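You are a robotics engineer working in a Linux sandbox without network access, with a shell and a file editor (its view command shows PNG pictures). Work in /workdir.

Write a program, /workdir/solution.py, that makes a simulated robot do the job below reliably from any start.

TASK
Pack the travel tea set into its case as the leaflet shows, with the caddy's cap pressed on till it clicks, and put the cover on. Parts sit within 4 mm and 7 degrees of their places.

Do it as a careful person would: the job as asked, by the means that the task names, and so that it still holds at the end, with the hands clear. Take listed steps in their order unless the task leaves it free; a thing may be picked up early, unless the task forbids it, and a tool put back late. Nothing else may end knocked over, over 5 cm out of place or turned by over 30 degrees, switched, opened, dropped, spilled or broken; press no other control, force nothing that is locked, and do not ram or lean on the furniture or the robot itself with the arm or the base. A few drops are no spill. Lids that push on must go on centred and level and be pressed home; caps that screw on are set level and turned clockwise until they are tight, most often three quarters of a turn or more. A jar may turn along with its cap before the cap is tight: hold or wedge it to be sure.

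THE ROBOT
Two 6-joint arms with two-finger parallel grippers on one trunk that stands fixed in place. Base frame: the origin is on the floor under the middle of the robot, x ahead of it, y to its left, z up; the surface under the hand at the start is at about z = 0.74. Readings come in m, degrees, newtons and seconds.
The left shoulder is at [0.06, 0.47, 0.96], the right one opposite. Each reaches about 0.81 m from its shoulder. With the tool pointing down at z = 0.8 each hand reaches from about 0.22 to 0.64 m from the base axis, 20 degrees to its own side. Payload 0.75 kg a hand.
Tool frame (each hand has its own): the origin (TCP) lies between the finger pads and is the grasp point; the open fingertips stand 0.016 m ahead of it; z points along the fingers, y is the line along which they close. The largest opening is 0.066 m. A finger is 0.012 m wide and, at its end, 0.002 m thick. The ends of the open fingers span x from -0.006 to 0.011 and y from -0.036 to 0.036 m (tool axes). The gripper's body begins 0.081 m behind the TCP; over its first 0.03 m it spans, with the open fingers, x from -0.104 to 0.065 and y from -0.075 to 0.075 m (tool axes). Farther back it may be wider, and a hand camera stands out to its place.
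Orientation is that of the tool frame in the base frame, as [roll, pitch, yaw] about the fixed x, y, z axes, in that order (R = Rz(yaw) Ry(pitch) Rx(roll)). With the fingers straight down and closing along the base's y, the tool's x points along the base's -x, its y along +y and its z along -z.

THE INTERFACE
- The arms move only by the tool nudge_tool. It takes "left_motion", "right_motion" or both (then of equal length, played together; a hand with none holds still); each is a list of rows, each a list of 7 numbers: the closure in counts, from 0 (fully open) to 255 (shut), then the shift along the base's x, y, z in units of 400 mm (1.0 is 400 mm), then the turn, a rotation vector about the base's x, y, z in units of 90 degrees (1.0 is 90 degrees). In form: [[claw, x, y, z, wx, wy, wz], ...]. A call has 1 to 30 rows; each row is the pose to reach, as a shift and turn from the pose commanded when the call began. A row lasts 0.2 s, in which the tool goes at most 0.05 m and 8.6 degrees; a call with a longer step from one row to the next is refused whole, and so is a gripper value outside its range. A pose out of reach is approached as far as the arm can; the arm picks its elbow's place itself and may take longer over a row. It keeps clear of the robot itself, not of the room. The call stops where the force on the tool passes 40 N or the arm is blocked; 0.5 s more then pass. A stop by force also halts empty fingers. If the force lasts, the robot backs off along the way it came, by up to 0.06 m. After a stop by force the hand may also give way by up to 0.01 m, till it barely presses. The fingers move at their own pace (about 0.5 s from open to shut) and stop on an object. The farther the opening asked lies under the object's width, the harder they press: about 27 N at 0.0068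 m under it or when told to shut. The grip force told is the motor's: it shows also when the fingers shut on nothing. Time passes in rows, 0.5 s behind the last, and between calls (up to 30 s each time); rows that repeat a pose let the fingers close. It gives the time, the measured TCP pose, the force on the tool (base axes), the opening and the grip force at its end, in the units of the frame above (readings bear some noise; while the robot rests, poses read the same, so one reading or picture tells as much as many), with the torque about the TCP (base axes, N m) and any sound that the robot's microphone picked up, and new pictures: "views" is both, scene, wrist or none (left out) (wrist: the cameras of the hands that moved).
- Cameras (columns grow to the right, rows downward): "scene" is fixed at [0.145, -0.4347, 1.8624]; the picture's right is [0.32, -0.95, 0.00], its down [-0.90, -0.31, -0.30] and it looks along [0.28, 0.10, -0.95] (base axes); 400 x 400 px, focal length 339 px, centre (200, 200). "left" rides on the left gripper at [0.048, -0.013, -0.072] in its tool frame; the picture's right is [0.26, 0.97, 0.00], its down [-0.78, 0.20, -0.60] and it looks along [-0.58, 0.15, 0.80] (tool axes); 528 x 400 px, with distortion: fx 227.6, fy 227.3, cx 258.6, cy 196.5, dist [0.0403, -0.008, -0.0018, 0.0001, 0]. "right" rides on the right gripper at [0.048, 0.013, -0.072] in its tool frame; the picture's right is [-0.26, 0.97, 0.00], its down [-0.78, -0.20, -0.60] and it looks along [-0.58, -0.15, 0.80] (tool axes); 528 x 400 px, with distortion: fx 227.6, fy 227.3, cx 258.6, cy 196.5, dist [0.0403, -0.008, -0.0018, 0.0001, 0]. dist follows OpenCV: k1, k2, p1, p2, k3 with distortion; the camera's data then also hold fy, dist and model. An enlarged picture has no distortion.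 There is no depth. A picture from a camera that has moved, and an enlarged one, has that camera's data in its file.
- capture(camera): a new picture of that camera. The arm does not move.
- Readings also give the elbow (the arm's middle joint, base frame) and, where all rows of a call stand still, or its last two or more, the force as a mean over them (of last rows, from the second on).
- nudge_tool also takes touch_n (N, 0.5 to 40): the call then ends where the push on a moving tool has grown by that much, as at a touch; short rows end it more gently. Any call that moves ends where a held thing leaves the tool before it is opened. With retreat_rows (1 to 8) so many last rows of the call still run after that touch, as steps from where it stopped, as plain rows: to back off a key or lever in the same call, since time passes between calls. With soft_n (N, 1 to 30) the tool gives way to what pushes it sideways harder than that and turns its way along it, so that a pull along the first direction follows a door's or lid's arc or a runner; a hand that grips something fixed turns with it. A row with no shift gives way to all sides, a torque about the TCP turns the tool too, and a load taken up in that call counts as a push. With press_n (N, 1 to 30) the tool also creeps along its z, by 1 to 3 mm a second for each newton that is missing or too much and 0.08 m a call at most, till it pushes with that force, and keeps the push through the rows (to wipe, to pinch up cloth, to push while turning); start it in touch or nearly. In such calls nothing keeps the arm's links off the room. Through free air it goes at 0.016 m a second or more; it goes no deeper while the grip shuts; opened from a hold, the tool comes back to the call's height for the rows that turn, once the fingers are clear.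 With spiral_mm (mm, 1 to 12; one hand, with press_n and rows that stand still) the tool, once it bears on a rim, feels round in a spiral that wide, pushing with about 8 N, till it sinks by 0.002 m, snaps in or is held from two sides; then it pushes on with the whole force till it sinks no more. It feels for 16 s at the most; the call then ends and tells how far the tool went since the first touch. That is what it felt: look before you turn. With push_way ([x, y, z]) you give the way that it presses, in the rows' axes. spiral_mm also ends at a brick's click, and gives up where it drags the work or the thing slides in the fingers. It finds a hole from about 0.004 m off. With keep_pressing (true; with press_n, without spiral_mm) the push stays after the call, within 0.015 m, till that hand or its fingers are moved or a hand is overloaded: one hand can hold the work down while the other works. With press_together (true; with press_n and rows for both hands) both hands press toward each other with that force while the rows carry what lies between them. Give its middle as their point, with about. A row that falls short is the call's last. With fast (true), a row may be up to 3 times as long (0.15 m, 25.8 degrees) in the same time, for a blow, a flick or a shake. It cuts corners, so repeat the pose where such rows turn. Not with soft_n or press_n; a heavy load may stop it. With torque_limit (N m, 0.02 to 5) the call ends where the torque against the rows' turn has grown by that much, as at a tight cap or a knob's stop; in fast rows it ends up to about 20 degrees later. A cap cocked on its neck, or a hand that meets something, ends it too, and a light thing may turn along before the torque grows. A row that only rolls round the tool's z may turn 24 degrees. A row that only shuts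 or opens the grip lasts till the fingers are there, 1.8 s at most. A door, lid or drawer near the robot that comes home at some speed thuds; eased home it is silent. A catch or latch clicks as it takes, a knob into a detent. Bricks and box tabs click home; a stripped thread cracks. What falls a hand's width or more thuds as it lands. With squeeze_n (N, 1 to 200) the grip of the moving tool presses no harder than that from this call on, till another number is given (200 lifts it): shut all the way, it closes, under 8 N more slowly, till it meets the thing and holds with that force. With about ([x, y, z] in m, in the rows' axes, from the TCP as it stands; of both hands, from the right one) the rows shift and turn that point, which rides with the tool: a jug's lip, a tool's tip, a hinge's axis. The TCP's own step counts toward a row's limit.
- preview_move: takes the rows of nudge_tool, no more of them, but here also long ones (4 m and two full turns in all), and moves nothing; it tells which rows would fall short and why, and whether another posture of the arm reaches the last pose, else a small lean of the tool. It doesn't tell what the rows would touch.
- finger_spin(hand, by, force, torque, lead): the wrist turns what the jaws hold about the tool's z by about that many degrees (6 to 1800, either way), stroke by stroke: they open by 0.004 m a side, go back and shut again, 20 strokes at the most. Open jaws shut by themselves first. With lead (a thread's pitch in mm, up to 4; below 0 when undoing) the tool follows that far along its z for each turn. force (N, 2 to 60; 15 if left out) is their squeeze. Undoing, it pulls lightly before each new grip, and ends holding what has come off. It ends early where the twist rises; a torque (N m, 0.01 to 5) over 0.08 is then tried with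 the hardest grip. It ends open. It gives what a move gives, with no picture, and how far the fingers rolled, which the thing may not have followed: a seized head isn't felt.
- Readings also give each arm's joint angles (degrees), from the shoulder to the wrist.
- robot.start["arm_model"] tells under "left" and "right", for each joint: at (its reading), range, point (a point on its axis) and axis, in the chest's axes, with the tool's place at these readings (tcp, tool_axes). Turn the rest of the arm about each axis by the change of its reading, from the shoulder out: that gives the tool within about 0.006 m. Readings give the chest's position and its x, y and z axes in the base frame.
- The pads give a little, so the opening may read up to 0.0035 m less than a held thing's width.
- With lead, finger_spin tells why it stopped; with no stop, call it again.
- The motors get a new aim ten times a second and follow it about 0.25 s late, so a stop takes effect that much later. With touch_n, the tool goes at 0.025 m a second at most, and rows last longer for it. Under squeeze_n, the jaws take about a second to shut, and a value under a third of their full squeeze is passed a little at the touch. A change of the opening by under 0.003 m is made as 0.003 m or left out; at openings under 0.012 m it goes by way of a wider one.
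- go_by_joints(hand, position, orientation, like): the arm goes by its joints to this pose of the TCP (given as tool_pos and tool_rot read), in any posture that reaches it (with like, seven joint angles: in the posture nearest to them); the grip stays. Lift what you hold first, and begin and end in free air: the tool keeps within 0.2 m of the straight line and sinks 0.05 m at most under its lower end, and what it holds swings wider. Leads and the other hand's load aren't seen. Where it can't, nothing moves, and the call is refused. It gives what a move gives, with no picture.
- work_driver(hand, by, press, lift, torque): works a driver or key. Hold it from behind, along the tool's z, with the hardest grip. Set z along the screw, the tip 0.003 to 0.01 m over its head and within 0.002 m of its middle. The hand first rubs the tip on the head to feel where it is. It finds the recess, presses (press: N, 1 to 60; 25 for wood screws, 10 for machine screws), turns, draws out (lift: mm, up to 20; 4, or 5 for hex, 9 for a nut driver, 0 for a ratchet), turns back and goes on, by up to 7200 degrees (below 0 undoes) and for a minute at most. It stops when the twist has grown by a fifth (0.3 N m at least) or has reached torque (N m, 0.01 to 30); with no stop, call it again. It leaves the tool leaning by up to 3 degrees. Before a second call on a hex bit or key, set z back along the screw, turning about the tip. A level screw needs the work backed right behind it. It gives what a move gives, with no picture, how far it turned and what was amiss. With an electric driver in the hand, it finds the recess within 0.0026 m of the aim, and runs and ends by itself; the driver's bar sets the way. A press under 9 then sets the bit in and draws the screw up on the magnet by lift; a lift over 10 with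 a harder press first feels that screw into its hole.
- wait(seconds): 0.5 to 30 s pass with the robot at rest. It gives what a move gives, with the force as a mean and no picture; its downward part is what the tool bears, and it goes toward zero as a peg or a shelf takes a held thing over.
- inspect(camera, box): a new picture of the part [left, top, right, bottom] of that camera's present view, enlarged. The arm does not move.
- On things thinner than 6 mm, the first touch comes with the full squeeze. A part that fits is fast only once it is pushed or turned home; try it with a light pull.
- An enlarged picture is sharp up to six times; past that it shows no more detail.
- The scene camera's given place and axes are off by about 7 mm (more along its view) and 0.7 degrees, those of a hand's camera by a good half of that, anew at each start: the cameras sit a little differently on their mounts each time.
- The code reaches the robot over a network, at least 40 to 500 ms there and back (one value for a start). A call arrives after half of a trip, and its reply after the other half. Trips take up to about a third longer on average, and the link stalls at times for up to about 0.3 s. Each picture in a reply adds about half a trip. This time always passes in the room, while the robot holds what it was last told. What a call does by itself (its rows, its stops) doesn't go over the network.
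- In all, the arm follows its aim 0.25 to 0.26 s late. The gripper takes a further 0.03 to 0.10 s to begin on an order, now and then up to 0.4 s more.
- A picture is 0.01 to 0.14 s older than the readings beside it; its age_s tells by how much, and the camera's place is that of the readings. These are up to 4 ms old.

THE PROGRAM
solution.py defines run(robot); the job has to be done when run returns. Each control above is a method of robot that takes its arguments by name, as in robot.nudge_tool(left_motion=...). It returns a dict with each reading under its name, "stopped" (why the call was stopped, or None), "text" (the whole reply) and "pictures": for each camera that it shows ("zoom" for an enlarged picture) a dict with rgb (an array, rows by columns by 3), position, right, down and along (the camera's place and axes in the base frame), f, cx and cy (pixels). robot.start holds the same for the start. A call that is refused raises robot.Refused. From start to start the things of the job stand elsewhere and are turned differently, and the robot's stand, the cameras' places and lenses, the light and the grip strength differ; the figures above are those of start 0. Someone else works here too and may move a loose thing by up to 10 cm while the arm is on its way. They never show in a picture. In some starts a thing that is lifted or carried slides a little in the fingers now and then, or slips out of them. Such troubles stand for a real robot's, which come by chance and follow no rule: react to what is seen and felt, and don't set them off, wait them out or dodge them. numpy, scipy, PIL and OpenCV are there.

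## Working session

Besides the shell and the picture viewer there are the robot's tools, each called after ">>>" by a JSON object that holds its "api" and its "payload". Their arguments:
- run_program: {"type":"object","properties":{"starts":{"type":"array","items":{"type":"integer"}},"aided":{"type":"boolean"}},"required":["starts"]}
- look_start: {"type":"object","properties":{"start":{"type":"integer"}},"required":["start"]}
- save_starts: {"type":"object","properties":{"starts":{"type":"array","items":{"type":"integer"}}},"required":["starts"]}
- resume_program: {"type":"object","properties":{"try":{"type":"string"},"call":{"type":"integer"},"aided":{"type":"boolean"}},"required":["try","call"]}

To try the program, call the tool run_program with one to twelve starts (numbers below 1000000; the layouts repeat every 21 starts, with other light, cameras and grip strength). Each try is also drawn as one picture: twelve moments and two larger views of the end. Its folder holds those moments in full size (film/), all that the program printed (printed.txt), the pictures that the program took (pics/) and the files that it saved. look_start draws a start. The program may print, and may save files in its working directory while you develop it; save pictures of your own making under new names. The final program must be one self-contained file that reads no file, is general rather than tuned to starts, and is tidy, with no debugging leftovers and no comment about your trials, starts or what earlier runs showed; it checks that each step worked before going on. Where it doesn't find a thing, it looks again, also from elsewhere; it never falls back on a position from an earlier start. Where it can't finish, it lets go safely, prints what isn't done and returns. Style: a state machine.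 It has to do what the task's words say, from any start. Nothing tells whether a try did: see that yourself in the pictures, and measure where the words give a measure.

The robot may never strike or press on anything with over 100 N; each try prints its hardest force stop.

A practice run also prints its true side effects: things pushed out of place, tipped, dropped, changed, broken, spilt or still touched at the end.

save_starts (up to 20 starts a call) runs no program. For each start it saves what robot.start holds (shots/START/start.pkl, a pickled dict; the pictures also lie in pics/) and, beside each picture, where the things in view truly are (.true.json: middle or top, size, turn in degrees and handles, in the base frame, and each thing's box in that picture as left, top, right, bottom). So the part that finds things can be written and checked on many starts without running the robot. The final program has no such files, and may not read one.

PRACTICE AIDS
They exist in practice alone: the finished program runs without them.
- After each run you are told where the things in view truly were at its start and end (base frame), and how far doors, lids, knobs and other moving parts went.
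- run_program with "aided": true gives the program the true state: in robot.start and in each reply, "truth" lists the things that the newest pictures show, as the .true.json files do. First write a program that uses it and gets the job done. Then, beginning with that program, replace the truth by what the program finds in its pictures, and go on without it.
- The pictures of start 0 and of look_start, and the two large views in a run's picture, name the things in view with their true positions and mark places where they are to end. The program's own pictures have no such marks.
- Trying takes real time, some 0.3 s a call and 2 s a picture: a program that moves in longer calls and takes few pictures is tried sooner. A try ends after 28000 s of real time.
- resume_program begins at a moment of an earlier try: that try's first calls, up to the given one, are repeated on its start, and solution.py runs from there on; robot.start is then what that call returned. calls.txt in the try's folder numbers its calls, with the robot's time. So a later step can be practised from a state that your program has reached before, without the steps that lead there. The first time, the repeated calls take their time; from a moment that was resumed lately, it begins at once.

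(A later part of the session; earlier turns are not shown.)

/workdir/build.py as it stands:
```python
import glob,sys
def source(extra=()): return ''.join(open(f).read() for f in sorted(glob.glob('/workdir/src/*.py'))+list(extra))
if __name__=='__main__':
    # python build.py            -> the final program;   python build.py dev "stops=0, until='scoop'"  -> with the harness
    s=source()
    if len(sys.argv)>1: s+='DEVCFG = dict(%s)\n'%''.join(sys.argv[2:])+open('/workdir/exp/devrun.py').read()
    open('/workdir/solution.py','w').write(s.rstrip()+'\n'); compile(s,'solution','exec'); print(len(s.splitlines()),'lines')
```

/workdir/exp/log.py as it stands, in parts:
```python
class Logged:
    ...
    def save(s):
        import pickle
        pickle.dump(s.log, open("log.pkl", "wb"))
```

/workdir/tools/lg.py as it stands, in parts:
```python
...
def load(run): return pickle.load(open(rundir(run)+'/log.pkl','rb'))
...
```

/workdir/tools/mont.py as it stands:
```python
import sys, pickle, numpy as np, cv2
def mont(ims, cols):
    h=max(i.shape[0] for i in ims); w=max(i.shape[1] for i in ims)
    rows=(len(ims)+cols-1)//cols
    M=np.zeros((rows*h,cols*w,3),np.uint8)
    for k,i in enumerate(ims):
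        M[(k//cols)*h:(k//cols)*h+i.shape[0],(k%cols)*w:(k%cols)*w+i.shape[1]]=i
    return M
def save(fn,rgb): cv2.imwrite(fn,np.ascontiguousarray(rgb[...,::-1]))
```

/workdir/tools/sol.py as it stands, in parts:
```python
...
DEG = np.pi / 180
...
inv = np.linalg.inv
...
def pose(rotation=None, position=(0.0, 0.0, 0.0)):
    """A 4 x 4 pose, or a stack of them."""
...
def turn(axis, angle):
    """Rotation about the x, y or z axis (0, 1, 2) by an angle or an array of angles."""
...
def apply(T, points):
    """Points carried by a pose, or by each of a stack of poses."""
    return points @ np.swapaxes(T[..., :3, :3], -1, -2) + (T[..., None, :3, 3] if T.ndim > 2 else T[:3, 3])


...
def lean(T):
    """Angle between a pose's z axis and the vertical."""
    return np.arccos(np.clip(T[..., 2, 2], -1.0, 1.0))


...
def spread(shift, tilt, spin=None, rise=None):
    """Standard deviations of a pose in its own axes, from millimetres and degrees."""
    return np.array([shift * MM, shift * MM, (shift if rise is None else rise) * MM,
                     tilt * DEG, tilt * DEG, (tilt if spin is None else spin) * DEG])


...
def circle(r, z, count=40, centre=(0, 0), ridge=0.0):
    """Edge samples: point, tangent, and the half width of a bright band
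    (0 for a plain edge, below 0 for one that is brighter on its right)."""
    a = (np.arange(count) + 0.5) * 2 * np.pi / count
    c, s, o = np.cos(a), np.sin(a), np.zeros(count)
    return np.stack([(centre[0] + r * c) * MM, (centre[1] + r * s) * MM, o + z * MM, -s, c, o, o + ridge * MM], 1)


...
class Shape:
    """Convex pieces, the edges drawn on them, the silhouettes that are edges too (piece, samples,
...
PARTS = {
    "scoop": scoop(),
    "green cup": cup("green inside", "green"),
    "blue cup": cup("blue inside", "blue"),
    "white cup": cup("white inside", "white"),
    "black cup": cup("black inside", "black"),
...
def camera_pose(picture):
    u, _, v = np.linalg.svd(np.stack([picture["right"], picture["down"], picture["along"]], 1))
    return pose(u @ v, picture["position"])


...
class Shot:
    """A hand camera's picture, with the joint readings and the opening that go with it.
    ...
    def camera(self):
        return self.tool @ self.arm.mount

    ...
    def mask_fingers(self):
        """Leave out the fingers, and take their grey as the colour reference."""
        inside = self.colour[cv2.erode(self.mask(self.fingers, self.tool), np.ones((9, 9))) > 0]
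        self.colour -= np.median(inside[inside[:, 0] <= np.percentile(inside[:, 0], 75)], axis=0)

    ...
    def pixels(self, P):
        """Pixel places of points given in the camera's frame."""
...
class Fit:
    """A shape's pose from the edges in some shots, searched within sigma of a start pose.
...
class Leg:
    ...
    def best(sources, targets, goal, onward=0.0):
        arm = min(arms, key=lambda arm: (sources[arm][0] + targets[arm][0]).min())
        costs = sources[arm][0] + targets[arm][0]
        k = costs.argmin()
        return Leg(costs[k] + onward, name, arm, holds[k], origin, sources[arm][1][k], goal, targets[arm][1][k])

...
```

```bash
cd /workdir; cat src/b_shapes.py
```

```text
# ---------------------------------------------------------------- shapes (given in millimetres)

class Convex:
    """A convex solid: the hull of 3-D corners, or an (r, z) profile turned about the z axis."""

    def __init__(self, corners):
        corners = np.array(corners, float) * MM
        self.round = corners.shape[1] == 2
        if self.round:
            a = np.arange(64) * np.pi / 32
            r, z = corners[:, :1], corners[:, 1:]
            self.points = np.stack([r * np.cos(a), r * np.sin(a), z + 0 * a], -1).reshape(-1, 3)
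            corners = np.r_[corners, corners * [-1, 1]]
        else:
            self.points = corners
        planes = np.unique(ConvexHull(corners).equations.round(7), axis=0)
        self.planes = planes[planes[:, 0] >= 0] if self.round else planes

    def gap(self, P):
        """Distance of points from the surface, negative inside."""
        if self.round:
            P = np.stack([np.hypot(P[..., 0], P[..., 1]), P[..., 2]], -1)
        return (P @ self.planes[:, :-1].T + self.planes[:, -1]).max(-1)

    def outline(self, eye, count):
        """Points and tangents of the silhouette as seen from an eye."""
        rays = self.points - eye
        along = unit(rays.mean(0))
        across = unit(np.cross(along, [0.31, 0.57, 0.76]))
        flat = rays @ np.stack([across, np.cross(along, across)], 1) / np.maximum(rays @ along, MM)[:, None]
        ring = cv2.convexHull((flat * 1000).astype(np.float32), returnPoints=False)[:, 0]
        ring = np.r_[ring, ring[0]]
        length = np.r_[0, np.cumsum(norm(np.diff(flat[ring], axis=0), axis=1))]
        at = (np.arange(count) + 0.5) / count * length[-1]
        i = np.searchsorted(length, at) - 1
        a, b = self.points[ring[i]], self.points[ring[i + 1]]
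        return a + ((at - length[i]) / (length[i + 1] - length[i]))[:, None] * (b - a), unit(b - a)


def box(x, y, z):
    return Convex(list(itertools.product(x, y, z)))


def circle(r, z, count=40, centre=(0, 0), ridge=0.0):
    """Edge samples: point, tangent, and the half width of a bright band
    (0 for a plain edge, below 0 for one that is brighter on its right)."""
    a = (np.arange(count) + 0.5) * 2 * np.pi / count
    c, s, o = np.cos(a), np.sin(a), np.zeros(count)
    return np.stack([(centre[0] + r * c) * MM, (centre[1] + r * s) * MM, o + z * MM, -s, c, o, o + ridge * MM], 1)


def lip(edges, eye):
    """Edges with each bright band, taken as a round lip, given by its silhouettes from an eye."""
    bands = np.concatenate([edges[edges[:, 6] > 0] * [1, 1, 1, way, way, way, 1] for way in (-1, 1)])
    across = unit(np.cross(bands[:, 3:6], bands[:, :3] - eye))
    shown = across[:, 2] > np.where((across * bands[:, :3])[:, :2].sum(1) > 0, -0.2, 0.15)
    bands = np.c_[bands[:, :3] + bands[:, 6:] * across, bands[:, 3:6], -bands[:, 6]]
    return np.r_[edges[edges[:, 6] <= 0], bands[shown]]


def signed(edges, way):
    """The edges of an outline that is brighter outside (way 1) or inside (way -1), seen from above."""
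    return edges * [1, 1, 1, way, way, way, 0] - [0, 0, 0, 0, 0, 0, MM]


def line(a, b, step=6.0):
    """Edge samples from one point to another."""
    a, b = np.array(a, float), np.array(b, float)
    count = max(2, int(norm(b - a) / step))
    share = (np.arange(count)[:, None] + 0.5) / count
    return np.c_[(a + share * (b - a)) * MM, np.tile(np.r_[unit(b - a), 0.0], (count, 1))]


def rectangle(x, y, z, step=6.0, centre=(0, 0), corner=0.0):
    """The sides of a rectangle, but for some length at each corner."""
    ends = np.array([(centre[0] + i * x, centre[1] + j * y, z) for i, j in ((-1, -1), (1, -1), (1, 1), (-1, 1))])
    return np.concatenate([line(a + corner * unit(b - a), b - corner * unit(b - a), step)
                           for a, b in zip(np.roll(ends, 1, 0), ends)])


def band(r, z, out, up, *paints, count=16, centre=(0, 0)):
    """A colour patch: points on a circle, their normals, and the paints that they may show."""
    rows = circle(r, z, count, centre)
    return rows[:, :3], unit(np.c_[out * rows[:, 4], -out * rows[:, 3], np.full(count, up)]), paints


def spots(points, *paints, normal=UP):
    """A colour patch of single points."""
    points = np.array(list(points), float) * MM
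    return points, np.tile(normal, (len(points), 1)), paints


def frame(x, y, z, *paints, step=40.0, out=0.0):
    """A colour patch along a rectangle."""
    rows = rectangle(x, y, z, step)
    return rows[:, :3], unit(np.c_[out * rows[:, 4], -out * rows[:, 3], np.ones(len(rows))]), paints


class Shape:
    """Convex pieces, the edges drawn on them, the silhouettes that are edges too (piece, samples,
    lowest and highest z), and the colour patches. Seen from close by, or fallen over, a thing may
    show finer edges, and the paint under its foot. A hollow thing hides its own edges only behind its walls."""

    def __init__(self, pieces, edges=(), outlines=(), patches=(), fine=None, walls=None, sole=None):
        self.pieces, self.patches, self.round, self.contents = pieces, patches, pieces[0].round, []
        self.sole = [band(12, 0, 0, -1, sole, count=8)] if sole else []
        self.walls = Shape(walls) if walls else self
        self.points = np.concatenate([piece.points for piece in pieces])
        self.outlines = [(pieces[i], *rest) for i, *rest in outlines]
        self.edges = np.concatenate(edges) if edges else np.zeros((0, 7))
        self.fine = np.concatenate(fine) if fine else self.edges
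        low, high = self.points.min(0), self.points.max(0)
        self.middle, self.height = (low + high) / 2, high[2]
        self.corners = np.array([self.middle] + list(itertools.product(*zip(low, high))))
        self.size = norm(self.points - self.middle, axis=1).max()
        self.radius = norm(self.points[:, :2], axis=1).max()

    def gap(self, P):
        return np.min([piece.gap(P) for piece in self.pieces], axis=0)


# A colour is log green, log red less that, and log blue less that, all against the fingers' grey.
# A paint is a mean colour and its standard deviations.
TINTS = np.float32([[0, 1, 0], [1, -1, -1], [0, 0, 1]])
PAINTS = {name: np.float32(values) for name, values in {
    "table": (1.0, -0.12, -0.07, 0.22, 0.025, 0.025), "wood": (1.35, 0.165, -0.32, 0.17, 0.035, 0.065),
    "foam": (1.1, 0.03, -0.01, 0.15, 0.02, 0.02), "paper": (1.58, 0.0, 0.0, 0.14, 0.025, 0.025),
    "wicker": (1.05, 0.2, -0.33, 0.22, 0.045, 0.07), "cloth": (0.7, 0.25, -0.1, 0.36, 0.27, 0.2),
    "handle": (0.6, 0.2, -0.1, 0.29, 0.06, 0.055), "rim": (1.46, 0.02, -0.085, 0.15, 0.035, 0.035),
    "green": (1.04, -0.06, -0.24, 0.12, 0.04, 0.04), "green inside": (0.92, -0.15, -0.15, 0.16, 0.025, 0.025),
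    "blue": (0.42, -0.06, 0.21, 0.17, 0.08, 0.08), "blue inside": (0.9, -0.05, 0.025, 0.15, 0.015, 0.02),
    "white": (1.08, 0.04, -0.09, 0.14, 0.055, 0.05), "white inside": (0.95, 0.0, -0.018, 0.16, 0.015, 0.02),
    "black": (0.0, 0.19, -0.3, 0.22, 0.04, 0.06), "black inside": (-0.35, 0.2, -0.18, 0.25, 0.075, 0.09),
    "clay": (0.2, 0.56, -0.29, 0.12, 0.04, 0.04), "clay inside": (-0.4, 0.51, -0.17, 0.22, 0.1, 0.075),
    "cream": (1.19, 0.085, -0.21, 0.12, 0.025, 0.03), "cream inside": (0.68, 0.05, -0.175, 0.24, 0.022, 0.045),
    "foil": (1.25, 0.1, -0.4, 0.29, 0.055, 0.13), "label": (0.1, 0.85, -0.28, 0.2, 0.13, 0.075),
    "tin": (1.45, 0.0, -0.025, 0.24, 0.03, 0.032), "tin side": (0.58, 0.16, -0.3, 0.15, 0.1, 0.1),
    "steel": (1.5, -0.025, 0.025, 0.32, 0.03, 0.035), "steel inside": (0.92, -0.03, 0.055, 0.25, 0.016, 0.02),
    "mesh": (0.72, 0.08, -0.2, 0.16, 0.1, 0.09), "lid": (0.87, 0.335, -0.09, 0.12, 0.04, 0.04),
    "scoop": (0.56, 0.28, -0.33, 0.18, 0.05, 0.11), "mesh lit": (1.0, -0.03, 0.0, 0.42, 0.07, 0.09),
    "dull foil": (0.72, 0.125, -0.48, 0.2, 0.04, 0.07), "glare": (1.85, -0.04, 0.0, 0.16, 0.04, 0.06),
    "bare clay": (0.75, 0.4, -0.25, 0.3, 0.07, 0.06), "steel lit": (1.2, -0.03, 0.03, 0.55, 0.045, 0.055),
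}.items()}
# A side that is turned upward catches more light.
LIT = np.float32([0.25, 0, 0, 0.15, 0.01, 0.01])
PAINTS = {name + " lit": values + LIT for name, values in PAINTS.items()} | PAINTS
GROUND = ("table", "wood", "foam")


def vessel(profile, rim, thick, inside, outside, sole=None):
    """An open pot with a round lip, which is centred level with its profile's last point."""
    top, wide = profile[-1][1], max(r for r, _ in profile)
    return Shape([Convex(profile)], [circle(rim + 0.2, top + 0.4, 56, ridge=1.6)], [(0, 64, 3.0, top - 3.0)],
                 [band(0.6 * rim, top, 0, 1, inside, count=8), band(rim, top + 0.4, 0, 1, "rim"),
                  band(wide - 1, np.tile([0.35, 0.55, 0.75], 10) * top, 1, -0.2, outside, count=30),
                  band(wide + 8, 0, 1, 0.3, *GROUND)], fine=[circle(rim, top, 56, ridge=thick)], sole=sole)


def cup(inside, outside):
    return vessel([(14, 0), (18.45, 4.5), (20.75, 9), (22, 15), (23.6, 33)], 21.85, 1.05, inside, outside)


def scoop():
    """A trough with open ends. Its sections are (y, z) points of one half."""
    def trough(section, *sides):
        return Convex([(x, side * y, z) for x in (-53, 53) for side in sides for y, z in section])

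    hull = [(0, 0), (4, 0.6), (8, 2.7), (10.4, 7), (10.9, 11), (10.9, 14.3)]
    bed = [(0, 0), (4, 0.6), (8, 2.7), (6.5, 5.5), (0, 2.7)]
    wall = [(8, 2.7), (10.9, 9), (10.9, 14.3), (8.05, 14.3), (6.5, 5.5)]
    end = [((0, 2.7), (3.3, 3.1)), ((3.3, 3.1), (6.5, 5.5)), ((6.5, 5.5), (8.05, 11)), ((8.05, 14.3), (10.9, 14.3))]
    edges = [line((-52, y, 14.3), (52, y, 14.3), 4) for y in (-10.9, -8.05, 8.05, 10.9)]
    edges += [line((x, side * a[0], a[1]), (x, side * b[0], b[1]), 1.2)
              for x in (-53, 53) for side in (-1, 1) for a, b in end]
    patches = [spots(itertools.product(range(-30, 31, 12), (-5, 5), [8]), "scoop"),
               spots(itertools.product((-47, 47), (-5, 0, 5), [6]), "scoop"),
               frame(62, 21, 4, *GROUND, step=14, out=0.5)]
    return Shape([trough(hull, -1, 1)], edges, [(0, 90, -1, 13.8)], patches,
                 walls=[trough(part, side) for side in (-1, 1) for part in (bed, wall)])


def leaflet():
    """A folded card that stands like a tent, with its face toward -x."""
    def face(places):
        return spots([(-96.5 + 0.364 * z, y, z) for y, z in places], "paper", normal=(-0.94, 0, 0.34))

    beside = [(-108, y, 0) for y in range(-200, 201, 25)] + [(x, y, 0) for x in (-90, -70) for y in (-230, 230)]
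    patches = [face(itertools.product(range(-195, 196, 30), (8, 50))),
               face(itertools.product((-200, 200), range(20, 200, 30))), spots(beside, "table")]
    tent = Convex([(x, y, z) for y in (-210, 210) for x, z in ((-96.5, 0), (96.5, 0), (0, 265))])
    return Shape([tent], patches=patches)


PARTS = {
    "scoop": scoop(),
    "green cup": cup("green inside", "green"),
    "blue cup": cup("blue inside", "blue"),
    "white cup": cup("white inside", "white"),
    "black cup": cup("black inside", "black"),
    "pot": vessel([(21, 0), (27.7, 6), (29.55, 11), (30, 17), (29.75, 30), (28.45, 44.9)],
                  26.95, 1.05, "clay inside", "clay", "bare clay"),
    "pitcher": vessel([(19, 0), (24.6, 6), (26.45, 11), (27.05, 17), (26.35, 35), (24.95, 59.1)],
                      23.8, 1.2, "cream inside", "cream"),
    "caddy": Shape(
        [Convex([(21.55, 0), (22.55, 1), (22.55, 50), (21.55, 51)]), Convex([(20.1, 51), (20.1, 61.5), (18.8, 62.4)])],
        [circle(18.8, 62.4), circle(22.55, 43.5), circle(22.55, 7.5)], [(0, 56, -1, 49), (1, 40, 54, 62)],
        [band(12, 63, 0, 1, "foil", "dull foil", "glare"), band(22.5, 36, 1, 0, "label"), band(22.5, 14, 1, 0, "label"),
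         band(31, 0, 1, 0.3, *GROUND)], sole="steel lit"),
    "cap": Shape(
        [Convex([(22.7, -0.3), (22.7, 14.35), (21.25, 16)])], [circle(21.25, 16, 56)], [(0, 56, -1, 13.8)],
        [band(18, 16, 0, 1, "tin"), band(8, 16, 0, 1, "tin", count=6), band(23, 7, 1, 0, "tin side"),
         band(31, 0, 1, 0.6, *GROUND)], fine=[circle(21.25, 16, 56), circle(22.7, 14.35, 56)]),
    "infuser": Shape(
        [Convex([(26.9, 25.3), (26.9, 36.6)]), Convex([(21, 0), (23.1, 2), (23.1, 25.3)])],
        [circle(26.9, 36.6, 56), circle(23.5, 36.6, 56)], [(0, 56, 24, 35.5), (1, 48, -1, 24)],
        [band(14, 37, 0, 1, "steel inside", count=8), band(25, 37, 0, 1, "steel"), band(23, 14, 1, -0.4, "mesh"),
         band(34, 0, 1, 0.3, *GROUND)], sole="steel lit"),
    "lid": Shape(
        [Convex([(27.3, 7), (27.1, 9.2), (18, 12), (7, 14)]), Convex([(7.9, 13), (6.9, 25), (6.7, 26.8)]),
         Convex([(21, 0), (21, 7)])],
        [circle(27.1, 9.2, 60)], [(0, 72, 0, 30)],
        [band(23, 10, 0, 1, "lid"), band(12, 13, 0, 1, "lid", count=8), band(36, 2, 1, 0.8, *GROUND)],
        fine=[circle(27.1, 9.2, 60), circle(6.7, 26.8, 20)]),
}
CUPS, TALL = ("green cup", "blue cup", "white cup", "black cup"), ("pot", "pitcher", "caddy")

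# The case as the leaflet shows it: heights of its foam and its floor, and x, y and radius of each pocket.
FOAM, FLOOR = 25.0, 10.0
POCKETS = {"green cup": (-102, -23.8, 23.3), "blue cup": (-34, -23.8, 23.3), "white cup": (34, -23.8, 23.3),
           "black cup": (102, -23.8, 23.3), "pot": (-88, 47, 31.45), "pitcher": (5, 47, 28.5), "caddy": (92, 47, 23.95)}
SLOT = (0, -71.5)
CASE = Shape(
    [box((-138.5, 138.5), (-93.5, 93.5), (0, FOAM)), box((-146, 146), (-101, 101), (0, FLOOR))],
    [circle(r, FOAM, 32, (x, y)) for x, y, r in POCKETS.values()]
    + [rectangle(54.55, 12.85, FOAM, centre=SLOT), signed(rectangle(134.9, 89.8, FOAM + 1.1), 1)], [],
    [spots(itertools.product(range(-120, 121, 60), (-70, 8), [FOAM]), "foam"), frame(124, 82, FOAM, "foam"),
     spots([(x + i, y + j, FLOOR + 1) for x, y, _ in map(POCKETS.get, TALL)
            for i, j in ((-7, 0), (7, 0), (0, 7), (0, -7))], "wood"),
     frame(166, 121, 0, "table", "wood", out=0.5)])
COVER = Shape(
    [box((-144.1, 144.1), (-99.2, 99.2), (0, 86.8)), box((-54.2, 54.2), (-7.7, 7.7), (107, 118)),
     box((-46, 46), (-5, 5), (86.8, 107))],
    [rectangle(144.1, 99.2, 86.8, 8)], [(0, 150, -1, 86), (1, 60, 100, 130)],
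    [frame(130, 85, 87, "wood", step=70), spots([(x, 0, 116) for x in range(-36, 37, 12)], "handle"),
     frame(165, 120, 0, "table", out=3.0), frame(80, 50, 87, "wood")])
BOARD = Shape(
    [box((-140, 140), (-160, 160), (0, 8))], [signed(rectangle(140, 160, 8), -1)], [],
    [frame(128, 148, 8, "wood"), frame(154, 174, 0, "table", out=0.3)])
BASKET = Shape(
    [Convex([(i * x, j * y, z) for i in (-1, 1) for j in (-1, 1) for x, y, z in ((200, 135, 0), (205, 140, 77))]),
     Convex([(i * x, j * y, z) for i in (-1, 1) for j in (-1, 1) for x, y, z in ((195, 130, 77), (170, 60, 138))])],
    [signed(rectangle(205, 140, 75, 8, corner=20), -1)], [],
    [frame(199, 134, 72, "wicker"), frame(175, 110, 40, "wicker", "cloth"), frame(222, 157, 0, "table", out=2.0)],
    walls=[box((-150, 150), (-60, 60), (0, 100))])
LEAFLET = leaflet()

# Where each thing belongs: on what, at which place in that, and how far it has to go in.
SEATS = {"scoop": ("case", (*SLOT, 20.5), 5.5),
         **{name: ("case", (x, y, FLOOR), 16) for name, (x, y, _) in POCKETS.items()},
         "cap": ("caddy", (0, 0, 52.5), 10), "infuser": ("pot", (0, 0, 19.5), 26.5), "lid": ("infuser", (0, 0, 30), 7),
         "cover": ("case", (0, 0, FLOOR), 17)}
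NESTED = ("infuser", "lid")

# A finger in the tool frame: the x of its middle, the z of its tip, and the corners of its blade and its flange.
PAD_X, TIP = 2.4, 17.0
BLADE = ((5.1, 0, TIP), (5.1, 2.5, TIP), (13.5, 17.5, -21), (27, 6, -47), (19, 25, -47), (22, 8, -75), (20, 27, -75))
FLANGE = ((11.5, -29.5), (16, -37), (17, -47), (17, -70))


def fingers(width):
    """Both fingers of a gripper that is open by a width (m), in the tool frame."""
    def corner(x, y, z):
        return PAD_X + x, side * (width / MM / 2 + y), z

    pieces, edges = [], []
    for side in (-1, 1):
        pieces.append(Convex([corner(s * x, y, z) for s in (-1, 1) for x, y, z in BLADE]))
        pieces.append(Convex([corner(s * x, y, z) for s in (-1, 1) for y in (18, 37.5) for x, z in FLANGE]))
        edges += [line(corner(4, 0, TIP), corner(-4, 0, TIP), 1.0),
                  line(corner(5.1, 2.5, TIP), corner(13.45, 17.5, -21), 2.5),
                  line(corner(-5.1, 0, TIP), corner(-24.85, 5.5, -41), 3.5)]
    return Shape(pieces, edges)


class Body:
    """A thing in the room."""

    def __init__(self, name, shape, T):
        self.name, self.shape, self.T = name, shape, T

    @property
    def middle(self):
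        return apply(self.T, self.shape.middle)

    def gap(self, P):
        return self.shape.gap(apply(inv(self.T), P))


def filled(places):
    """The case with parts at places in it: their edges count as its own, their colours stand for its pockets'."""
    shape = copy.copy(CASE)
    shape.contents = [Body(name, PARTS[name], T) for name, T in places.items() if name in PARTS]
    tops = [(apply(body.T, points), normals, paints) for body in shape.contents if body.name in ("scoop", *CUPS)
            for points, normals, paints in body.shape.patches[:1]]
    shape.patches = CASE.patches[:2] + tops + CASE.patches[3:]
    return shape
```

```bash
cd /workdir; cat src/c_view.py; cat tools/ed.py
```

```text
# ---------------------------------------------------------------- pictures and edge fitting

GAMMA, CLOSE_BY = 2.2, 0.15
LIP_LIGHT = np.float32([0.3, 0.45, 0.75])  # how much red, green and blue tell a lip from what is beside it


def camera_pose(picture):
    u, _, v = np.linalg.svd(np.stack([picture["right"], picture["down"], picture["along"]], 1))
    return pose(u @ v, picture["position"])


def read(image, uv):
    """An image's values at pixel places."""
    if uv.ndim == 2:
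        return read(image, uv[None])[0]
    uv = uv.astype(np.float32)
    return cv2.remap(image, uv[..., 0], uv[..., 1], cv2.INTER_LINEAR)


class Shot:
    """A hand camera's picture, with the joint readings and the opening that go with it.
    play is how far the joints were off their readings in this one shot."""

    def __init__(self, arm, picture):
        self.arm, self.fingers, self.play, self.cached = arm, fingers(arm.width), np.zeros(6), (None, None)
        self.q = joints(arm.given_base, camera_pose(picture) @ inv(arm.given_mount))
        self.focal = np.float32([picture["f"], picture["fy"]])
        self.centre = np.float32([picture["cx"], picture["cy"]]) - 0.5
        self.distortion = np.float32(picture["dist"])
        self.light = cv2.GaussianBlur(picture["rgb"].astype(np.float32) ** GAMMA, (0, 0), 0.7)
        self.colour, self.paints = np.log(self.light ** (1 / GAMMA) + 12) @ TINTS, {}
        self.open = np.zeros(self.light.shape[:2], np.uint8)
        self.open[2:-2, 2:-2] = 255

    @property
    def tool(self):
        q = self.q + self.arm.offset + self.play
        key = q.tobytes() + self.arm.base.tobytes()
        if key != self.cached[0]:
            self.cached = key, chain(self.arm.base, q)[0]
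        return self.cached[1]

    @property
    def camera(self):
        return self.tool @ self.arm.mount

    def mask(self, shape, T):
        """Leave out the pixels that a shape hides, and return them."""
        mask = np.zeros_like(self.open)
        for piece in shape.pieces:
            hull = cv2.convexHull(self.pixels(apply(inv(self.camera) @ T, piece.points)).astype(np.float32))
            cv2.fillConvexPoly(mask, np.round(hull).astype(np.int32), 255)
        self.open[cv2.dilate(mask, np.ones((7, 7))) > 0] = 0
        return mask

    def mask_fingers(self):
        """Leave out the fingers, and take their grey as the colour reference."""
        inside = self.colour[cv2.erode(self.mask(self.fingers, self.tool), np.ones((9, 9))) > 0]
        self.colour -= np.median(inside[inside[:, 0] <= np.percentile(inside[:, 0], 75)], axis=0)

    def painted(self, paints):
        """A picture of how well each pixel fits any of some paints (0 to 255)."""
        for name in set(paints) - set(self.paints):
            off = np.square((self.colour - PAINTS[name][:3]) / PAINTS[name][3:]) @ np.float32([1, 1, 1]) / 7
            self.paints[name] = (255 / (1 + off * off * off)).astype(np.uint8)
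        return functools.reduce(np.maximum, (self.paints[name] for name in paints))

    def pixels(self, P):
        """Pixel places of points given in the camera's frame."""
        depth = np.maximum(P[..., 2], MM)
        x, y = np.clip(P[..., 0] / depth, -9, 9), np.clip(P[..., 1] / depth, -9, 9)
        k1, k2, p1, p2, k3 = self.distortion
        r = np.minimum(x * x + y * y, 3.0)
        gain = 1 + r * (k1 + r * (k2 + r * k3)) + 2 * p1 * y + 2 * p2 * x
        return np.stack([x * gain + p2 * r, y * gain + p1 * r], -1) * self.focal + self.centre

    def shows(self, points):
        """Which points of the room lie in the open part of the picture."""
        uv = self.pixels(apply(inv(self.camera), points)).round().astype(int)
        return self.open[np.clip(uv[..., 1], 0, len(self.open) - 1), np.clip(uv[..., 0], 0, len(self.open[0]) - 1)] > 0

    def samples(self, shape, T, others):
        """A shape's visible drawn edges, and its silhouettes where they keep clear of those."""
        camera, fallen = self.camera, lean(T) > 35 * DEG
        seen, eye = inv(camera) @ T, apply(inv(T), camera[:3, 3])
        parts = [lip(shape.fine, eye) if fallen or norm(eye - shape.middle) < CLOSE_BY else shape.edges]
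        for piece, count, low, high in shape.outlines:
            P, tangents = piece.outline(eye, count)
            parts.append(np.c_[P, tangents, np.zeros(count)][fallen | (P[:, 2] > low * MM) & (P[:, 2] < high * MM)])
        rows = np.concatenate(parts)
        some = np.flatnonzero(self.shows(apply(T, rows[:, :3])))
        some = some[~hidden(camera[:3, 3], apply(T, rows[some, :3]), [Body("", shape.walls, T)], -0.6 * MM)]
        P, drawn = apply(seen, rows[some, :3]), some < len(parts[0])
        uv = self.pixels(P)
        apart = norm(uv[:, None] - uv[drawn], axis=2).min(1, initial=np.inf)
        rows = rows[some[drawn | (apart > 3 + 0.4 / np.maximum(P[:, 2], 0.05))]]
        return rows[~hidden(camera[:3, 3], apply(T, rows[:, :3]), others, 1.5 * MM)]

    def edges(self, shape, T, others):
        """A shape's visible edge samples: pixel, normal, band half width, and slope by pose."""
        inside = [Body(body.name, body.shape, T @ body.T) for body in shape.contents]
        rows = self.samples(shape, T, [*others, *inside])
        for body, placed in zip(shape.contents, inside):
            own = self.samples(body.shape, placed.T, [*others, Body("", shape, T), *(set(inside) - {placed})])
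            rows = np.r_[rows, np.c_[apply(body.T, own[:, :3]), own[:, 3:6] @ body.T[:3, :3].T, own[:, 6]]]
        T = inv(self.camera) @ T
        P = apply(T, rows[:, :3])
        uv = self.pixels(P)
        tangent = unit(self.pixels(P + 1e-4 * rows[:, 3:6] @ T[:3, :3].T) - uv)
        normal = np.stack([tangent[:, 1], -tangent[:, 0]], 1)
        slope = np.stack([((self.pixels(P + 1e-5 * T[:3, k]) - uv) * normal).sum(1) / 1e-5 for k in range(3)], 1)
        return uv, normal, rows[:, 6] * norm(slope, axis=1), np.c_[slope, np.cross(rows[:, :3], slope)]

    def response(self, uv, normal, band, offsets):
        """How much like an edge, or like a bright band, the picture is along each normal."""
        tangent = normal[:, None, ::-1] * [-1, 1]
        at = uv[:, None] + offsets[:, None] * normal[:, None]

        def colours(by):
            there = at + by[:, None, None] * normal[:, None]
            return sum(read(self.light, there + k * tangent) for k in (-1, 0, 1)) / 3

        reach = np.where(band > 0, band * 1.3 + 1.2, 1.0)
        before, after = colours(-reach), colours(reach)
        level = GAMMA * ((before + after).mean(1, keepdims=True) / 2 + 16 ** GAMMA)
        strength = norm((after - before) / level, axis=2)
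        strength[(band[:, None] < 0) & ((after - before).sum(2) > 0)] *= 0.2
        if (band > 0).any():
            middle = (colours(-0.4 * band) + colours(0.4 * band)) / 2
            rise, fall = (np.maximum((middle - side) / level @ LIP_LIGHT, 0) for side in (before, after))
            strength = np.where(band[:, None] > 0, np.minimum(rise, fall) + 0.3 * np.sqrt(rise * fall), strength)
        sides = reach[:, None, None] * normal[:, None]
        return strength * (read(self.open, at - sides) > 250) * (read(self.open, at + sides) > 250)


def hidden(eye, P, bodies, margin):
    """Which points lie behind any of the bodies, grown by a margin, as seen from an eye."""
    result = np.zeros(len(P), bool)
    far = norm(P - eye, axis=1)
    rays = (P - eye) / far[:, None]
    for body in bodies:
        middle = body.middle - eye
        nearest = rays @ middle
        half = np.sqrt(np.maximum((body.shape.size + 3 * MM) ** 2 - (middle @ middle - nearest ** 2), 0))
        end = np.minimum(nearest + half, far - (MM if margin < 0 else 5 * MM))
        some = np.flatnonzero((half > 0) & (end > nearest - half) & ~result)
        if len(some):
            at = end[some, None] - np.linspace(0, 1, 16) ** 1.7 * (end - nearest + half)[some, None]
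            result[some] = body.gap(eye + rays[some, None] * at[..., None]).min(1) < margin
    return result


class Fit:
    """A shape's pose from the edges in some shots, searched within sigma of a start pose.

    sigma is in the shape's own axes, or in those of a pivot. information is the weight of the
    result and support the share of edges that agree with it.
    """

    DRAWS = np.random.default_rng(0).normal(size=(600, 6)) * np.linspace(0, 1.3, 600)[:, None] ** 0.5

    def __init__(self, shots, shape, start, sigma, others=(), pivot=None):
        self.T, self.information, self.support, self.count = start, np.zeros((6, 6)), 0.0, 0
        self.root = frame_twists(start if pivot is None else pivot, start) * sigma
        for search in (2.2, 0.7, 0.0, 0.0):
            seen = [(shot, shot.edges(shape, self.T, others)) for shot in shots]
            seen = [(shot, edges) for shot, edges in seen if len(edges[0]) > 7]
            self.count = sum(len(edges[0]) for _, edges in seen)
            if self.count < 12:
                self.support = 0.0
                return
            J = np.concatenate([edges[3] for _, edges in seen])
            width = np.clip(search * np.percentile(norm(J @ self.root, axis=1), 80), 3.0, 30.0)
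            offsets = np.arange(-np.ceil(width) - 1, np.ceil(width) + 1.1, 0.5)
            strength = np.concatenate([shot.response(*edges[:3], offsets) for shot, edges in seen]).astype(np.float32)
            starts = self._search(strength, offsets, J, self.root * search / 2.2) if width > 3.0 else []
            results = self._refine(strength, offsets, J, log6(inv(start) @ self.T), [np.zeros(6), *starts])
            _, x, self.information, self.support = max(results, key=lambda result: result[0])
            self.T = self.T @ exp6(x)

    @property
    def merit(self):
        """The support, marked down where it rests on few samples."""
        return self.support * self.count / (self.count + 12)

    def _search(self, strength, offsets, J, root):
        """A few small pose changes that lay many samples on edges, by random search."""
        slopes, every, centres = 2 * (J @ root).T, np.arange(len(J)), np.zeros((1, 6))
        for scale in (1.0, 0.45, 0.2):
            merit = cv2.GaussianBlur(strength / (strength + 0.15), (0, 1), sigmaX=max(1.0, 0.33 * offsets[-1] * scale))
            trials = np.resize(centres, self.DRAWS.shape) + scale * self.DRAWS
            moves = trials @ slopes
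            index = np.clip(np.round(moves - 2 * offsets[0]).astype(int), 0, len(offsets) - 1)
            score, chosen = merit[every, index].mean(1) - 0.001 * (trials ** 2).sum(1), []
            for _ in range(5):
                chosen.append(score.argmax())
                score[np.abs(moves - moves[chosen[-1]]).mean(1) < 0.3 * offsets[-1] * scale ** 0.5] = -np.inf
            centres = trials[chosen]
        return centres @ root.T

    def _refine(self, strength, offsets, J, strayed, starts):
        """Robust least squares on the nearest strong edge of each sample. For each start it gives
        the result's merit, the pose change, its information and its support."""
        a, b, c = strength[:, :-2], strength[:, 1:-1], strength[:, 2:]
        peak = np.where((b >= a) & (b > c) & (b > 0.04) & (a > 0) & (c > 0), b / (b + 0.15), 0.0)
        place = offsets[1:-1] + 0.25 * np.clip((a - c) / np.minimum(a - 2 * b + c, -1e-6), -1, 1)
        stiffness, every = inv(self.root @ self.root.T), np.arange(len(J))
        blur = np.hypot(0.9, 0.3 * MM * norm(J[:, :3], axis=1))[:, None]
        place, J = place / blur, J / blur
        for x in starts:
            for tolerance in np.geomspace(max(1.5, offsets[-1] / 8), 1.2, 5):
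                miss = place - (J @ x)[:, None]
                best = (peak ** 2 * np.exp(-0.5 * (miss / (1.5 * tolerance)) ** 2)).argmax(1)
                miss, found = miss[every, best], peak[every, best]
                weight = min(1.0, 60 / len(J)) / 0.5 ** 2 * found / (1 + (miss / tolerance) ** 2) ** 2
                information = J.T @ (J * weight[:, None])
                x = x + np.linalg.solve(information + stiffness, J.T @ (weight * miss) - stiffness @ (strayed + x))
            support = float(np.mean(np.minimum(found / 0.4, 1) * np.exp(-0.5 * miss ** 2)))
            yield support - 0.002 * (strayed + x) @ stiffness @ (strayed + x), x, information, support


def agreement(shots, patch, poses, others, unseen):
    """For each pose, the share of a patch's visible points that show its paint, or unseen if none shows."""
    points, normals, paints, poses = np.float32(patch[0]), np.float32(patch[1]), patch[2], np.float32(poses)
    P, N = apply(poses, points), normals @ np.swapaxes(poses[:, :3, :3], 1, 2)
    middles, size = P.mean(1), norm(points - points.mean(0), axis=1).max()
    agreed, seen = np.zeros((2, len(poses)))
    for shot in shots:
        camera = shot.camera.astype(np.float32)
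        C = (middles - camera[:3, 3]) @ camera[:3, :3]
        some = np.flatnonzero((np.abs(C[:, :2]) < C[:, 2:] * [1.2, 0.9] + 1.5 * size).all(1))
        if len(some):
            rays = P[some] - camera[:3, 3]
            far = np.einsum("ijk,ijk->ij", rays, rays)
            facing = -np.einsum("ijk,ijk->ij", rays, N[some]) / np.sqrt(far)
            uv = shot.pixels((rays.reshape(-1, 3) @ camera[:3, :3]).reshape(rays.shape))
            weight = (read(shot.open, uv) > 250) * np.clip(3 * facing - 0.3, 0, 1) / (0.3 + far / 0.09)
            if others and weight.any():
                weight[weight > 0] *= ~hidden(camera[:3, 3], P[some][weight > 0], others, 1.5 * MM)
            agreed[some] += (weight * read(shot.painted(paints), uv)).mean(1) / 255
            seen[some] += weight.mean(1)
    return (agreed + 0.08 * unseen) / (seen + 0.08)


def likeness(shots, patches, poses, others=()):
    """For each pose, how well the colours in the shots agree with some patches (0 to 1).
    Of many poses, only the better ones are tried on the later patches."""
    score, left = np.ones(len(poses)), np.arange(len(poses))
    for later, patch in enumerate(patches):
        left = left[np.argsort(-score[left])[:max(300, len(left) // 5)]] if later else left
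        for chunk in np.array_split(left, len(left) // 8000 + 1):
            score[chunk] *= agreement(shots, patch, poses[chunk], others, 0.45 if later else 0.25) + 0.05
    result = np.zeros(len(poses))
    result[left] = score[left] ** (1 / len(patches)) - 0.05
    return result


import os
def sub(f,a,b):
    f=f if f.startswith('/') else '/workdir/'+f if os.path.exists('/workdir/'+f) else '/workdir/src/'+f+'.py'
    s=open(f).read(); assert s.count(a)>=1,(f,a); open(f,'w').write(s.replace(a,b))
```

>>> {"api": "resume_program", "payload": {"try": "nonexistent_probe", "call": 1}}

```text
refused: try: one of 034_start338, 034_start341, 034_start333, 034_start339, 034_start337, 034_start343, 034_start342, 034_start334, 034_start340, 034_start344, 034_start335, 034_start336
```

```bash
cd /workdir/tools; cat > z4.py <<'EOF'
from dev import *
import json
def fshot(f,width=.062):
    j=json.load(open(f[:-4]+'.json')); j['rgb']=cv2.imread(f)[...,::-1].copy(); s=1 if 'left' in f else -1
    class A: pass
    a=A(); a.given_base=a.base=pose(None,(.06,s*.47,.96)); a.width=width; a.offset=np.zeros(6)
    a.given_mount=a.mount=camera_pose(dict(right=[s*.26,.97,0],down=[-.78,s*.2,-.6],along=[-.58,s*.15,.8],position=[.048,-s*.013,-.072]))
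    sh=Shot(a,j); sh.rgb=j['rgb']; sh.mask_fingers(); return sh
def at(sh,u,v,z):
    d=sh.camera[:3,:3]@np.r_[(np.array([u,v])-sh.centre)/sh.focal,1]; return sh.camera[:3,3]+d*(z-sh.camera[2,3])/d[2]
if __name__=='__main__':
    cap=PARTS['cap']; ims=[]
    for n,u,v in ((457,256,117),(460,253,146),(525,252,123),(537,252,134)):
        sh=fshot(f'../runs/034_start336/pics/{n}_right.png'); best=None
        for z in (.74,.75,.76,.77,.78):
            T=pose(turn(0,np.pi),at(sh,u,v,z)); m=Shape(cap.pieces,[circle(20.4,-.3,56),circle(22.7,-.3,56)],[(0,56,-1,20)])
            f=Fit([sh],m,T,spread(4,3)); f=Fit([sh],m,f.T,spread(1,2))
            if best is None or f.support>best.support: best=f
        T=best.T; print(n,best.support,T[:3,3],lean(T)/DEG)
        S=6; im=cv2.resize(np.uint8(255*(sh.rgb/255.)**.7),None,fx=S,fy=S,interpolation=cv2.INTER_CUBIC)
        for c,col in ((circle(20.4,-.3,40),(255,0,255)),(circle(22.7,-.3,40),(0,255,255)),(circle(20.4,14.5,40),(255,0,0))):
            for q in sh.pixels(apply(inv(sh.camera)@T,c[:,:3])): cv2.circle(im,tuple(int(x) for x in np.round((q+.5)*S-.5)),2,col,-1)
        ims.append(im[(v-65)*S:(v+45)*S,(u-55)*S:(u+55)*S])
    save('../out/m1.png',mont(ims,2))
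EOF
python z4.py; ls ../runs/*/log.pkl | wc -l; ls ../runs/*/log.pkl | cut -d/ -f3 | cut -d_ -f1 | uniq -c; nproc
```

```text
457 0.8398958244986968 [ 0.59 -0.11  0.76] 177.79934920824095
460 0.770659776032827 [ 0.59 -0.11  0.76] 177.6526844908672
525 0.8021317409344411 [0.33 0.01 0.75] 178.013716373372
537 0.933989404395416 [0.34 0.   0.75] 177.0501086841699
125
      1 005
      1 006
      2 007
      3 008
      1 009
     11 010
      1 011
      5 015
      1 016
      1 017
      6 018
      4 019
      8 020
     12 023
     12 024
     12 025
     12 027
     12 028
     10 029
     10 030
2
```

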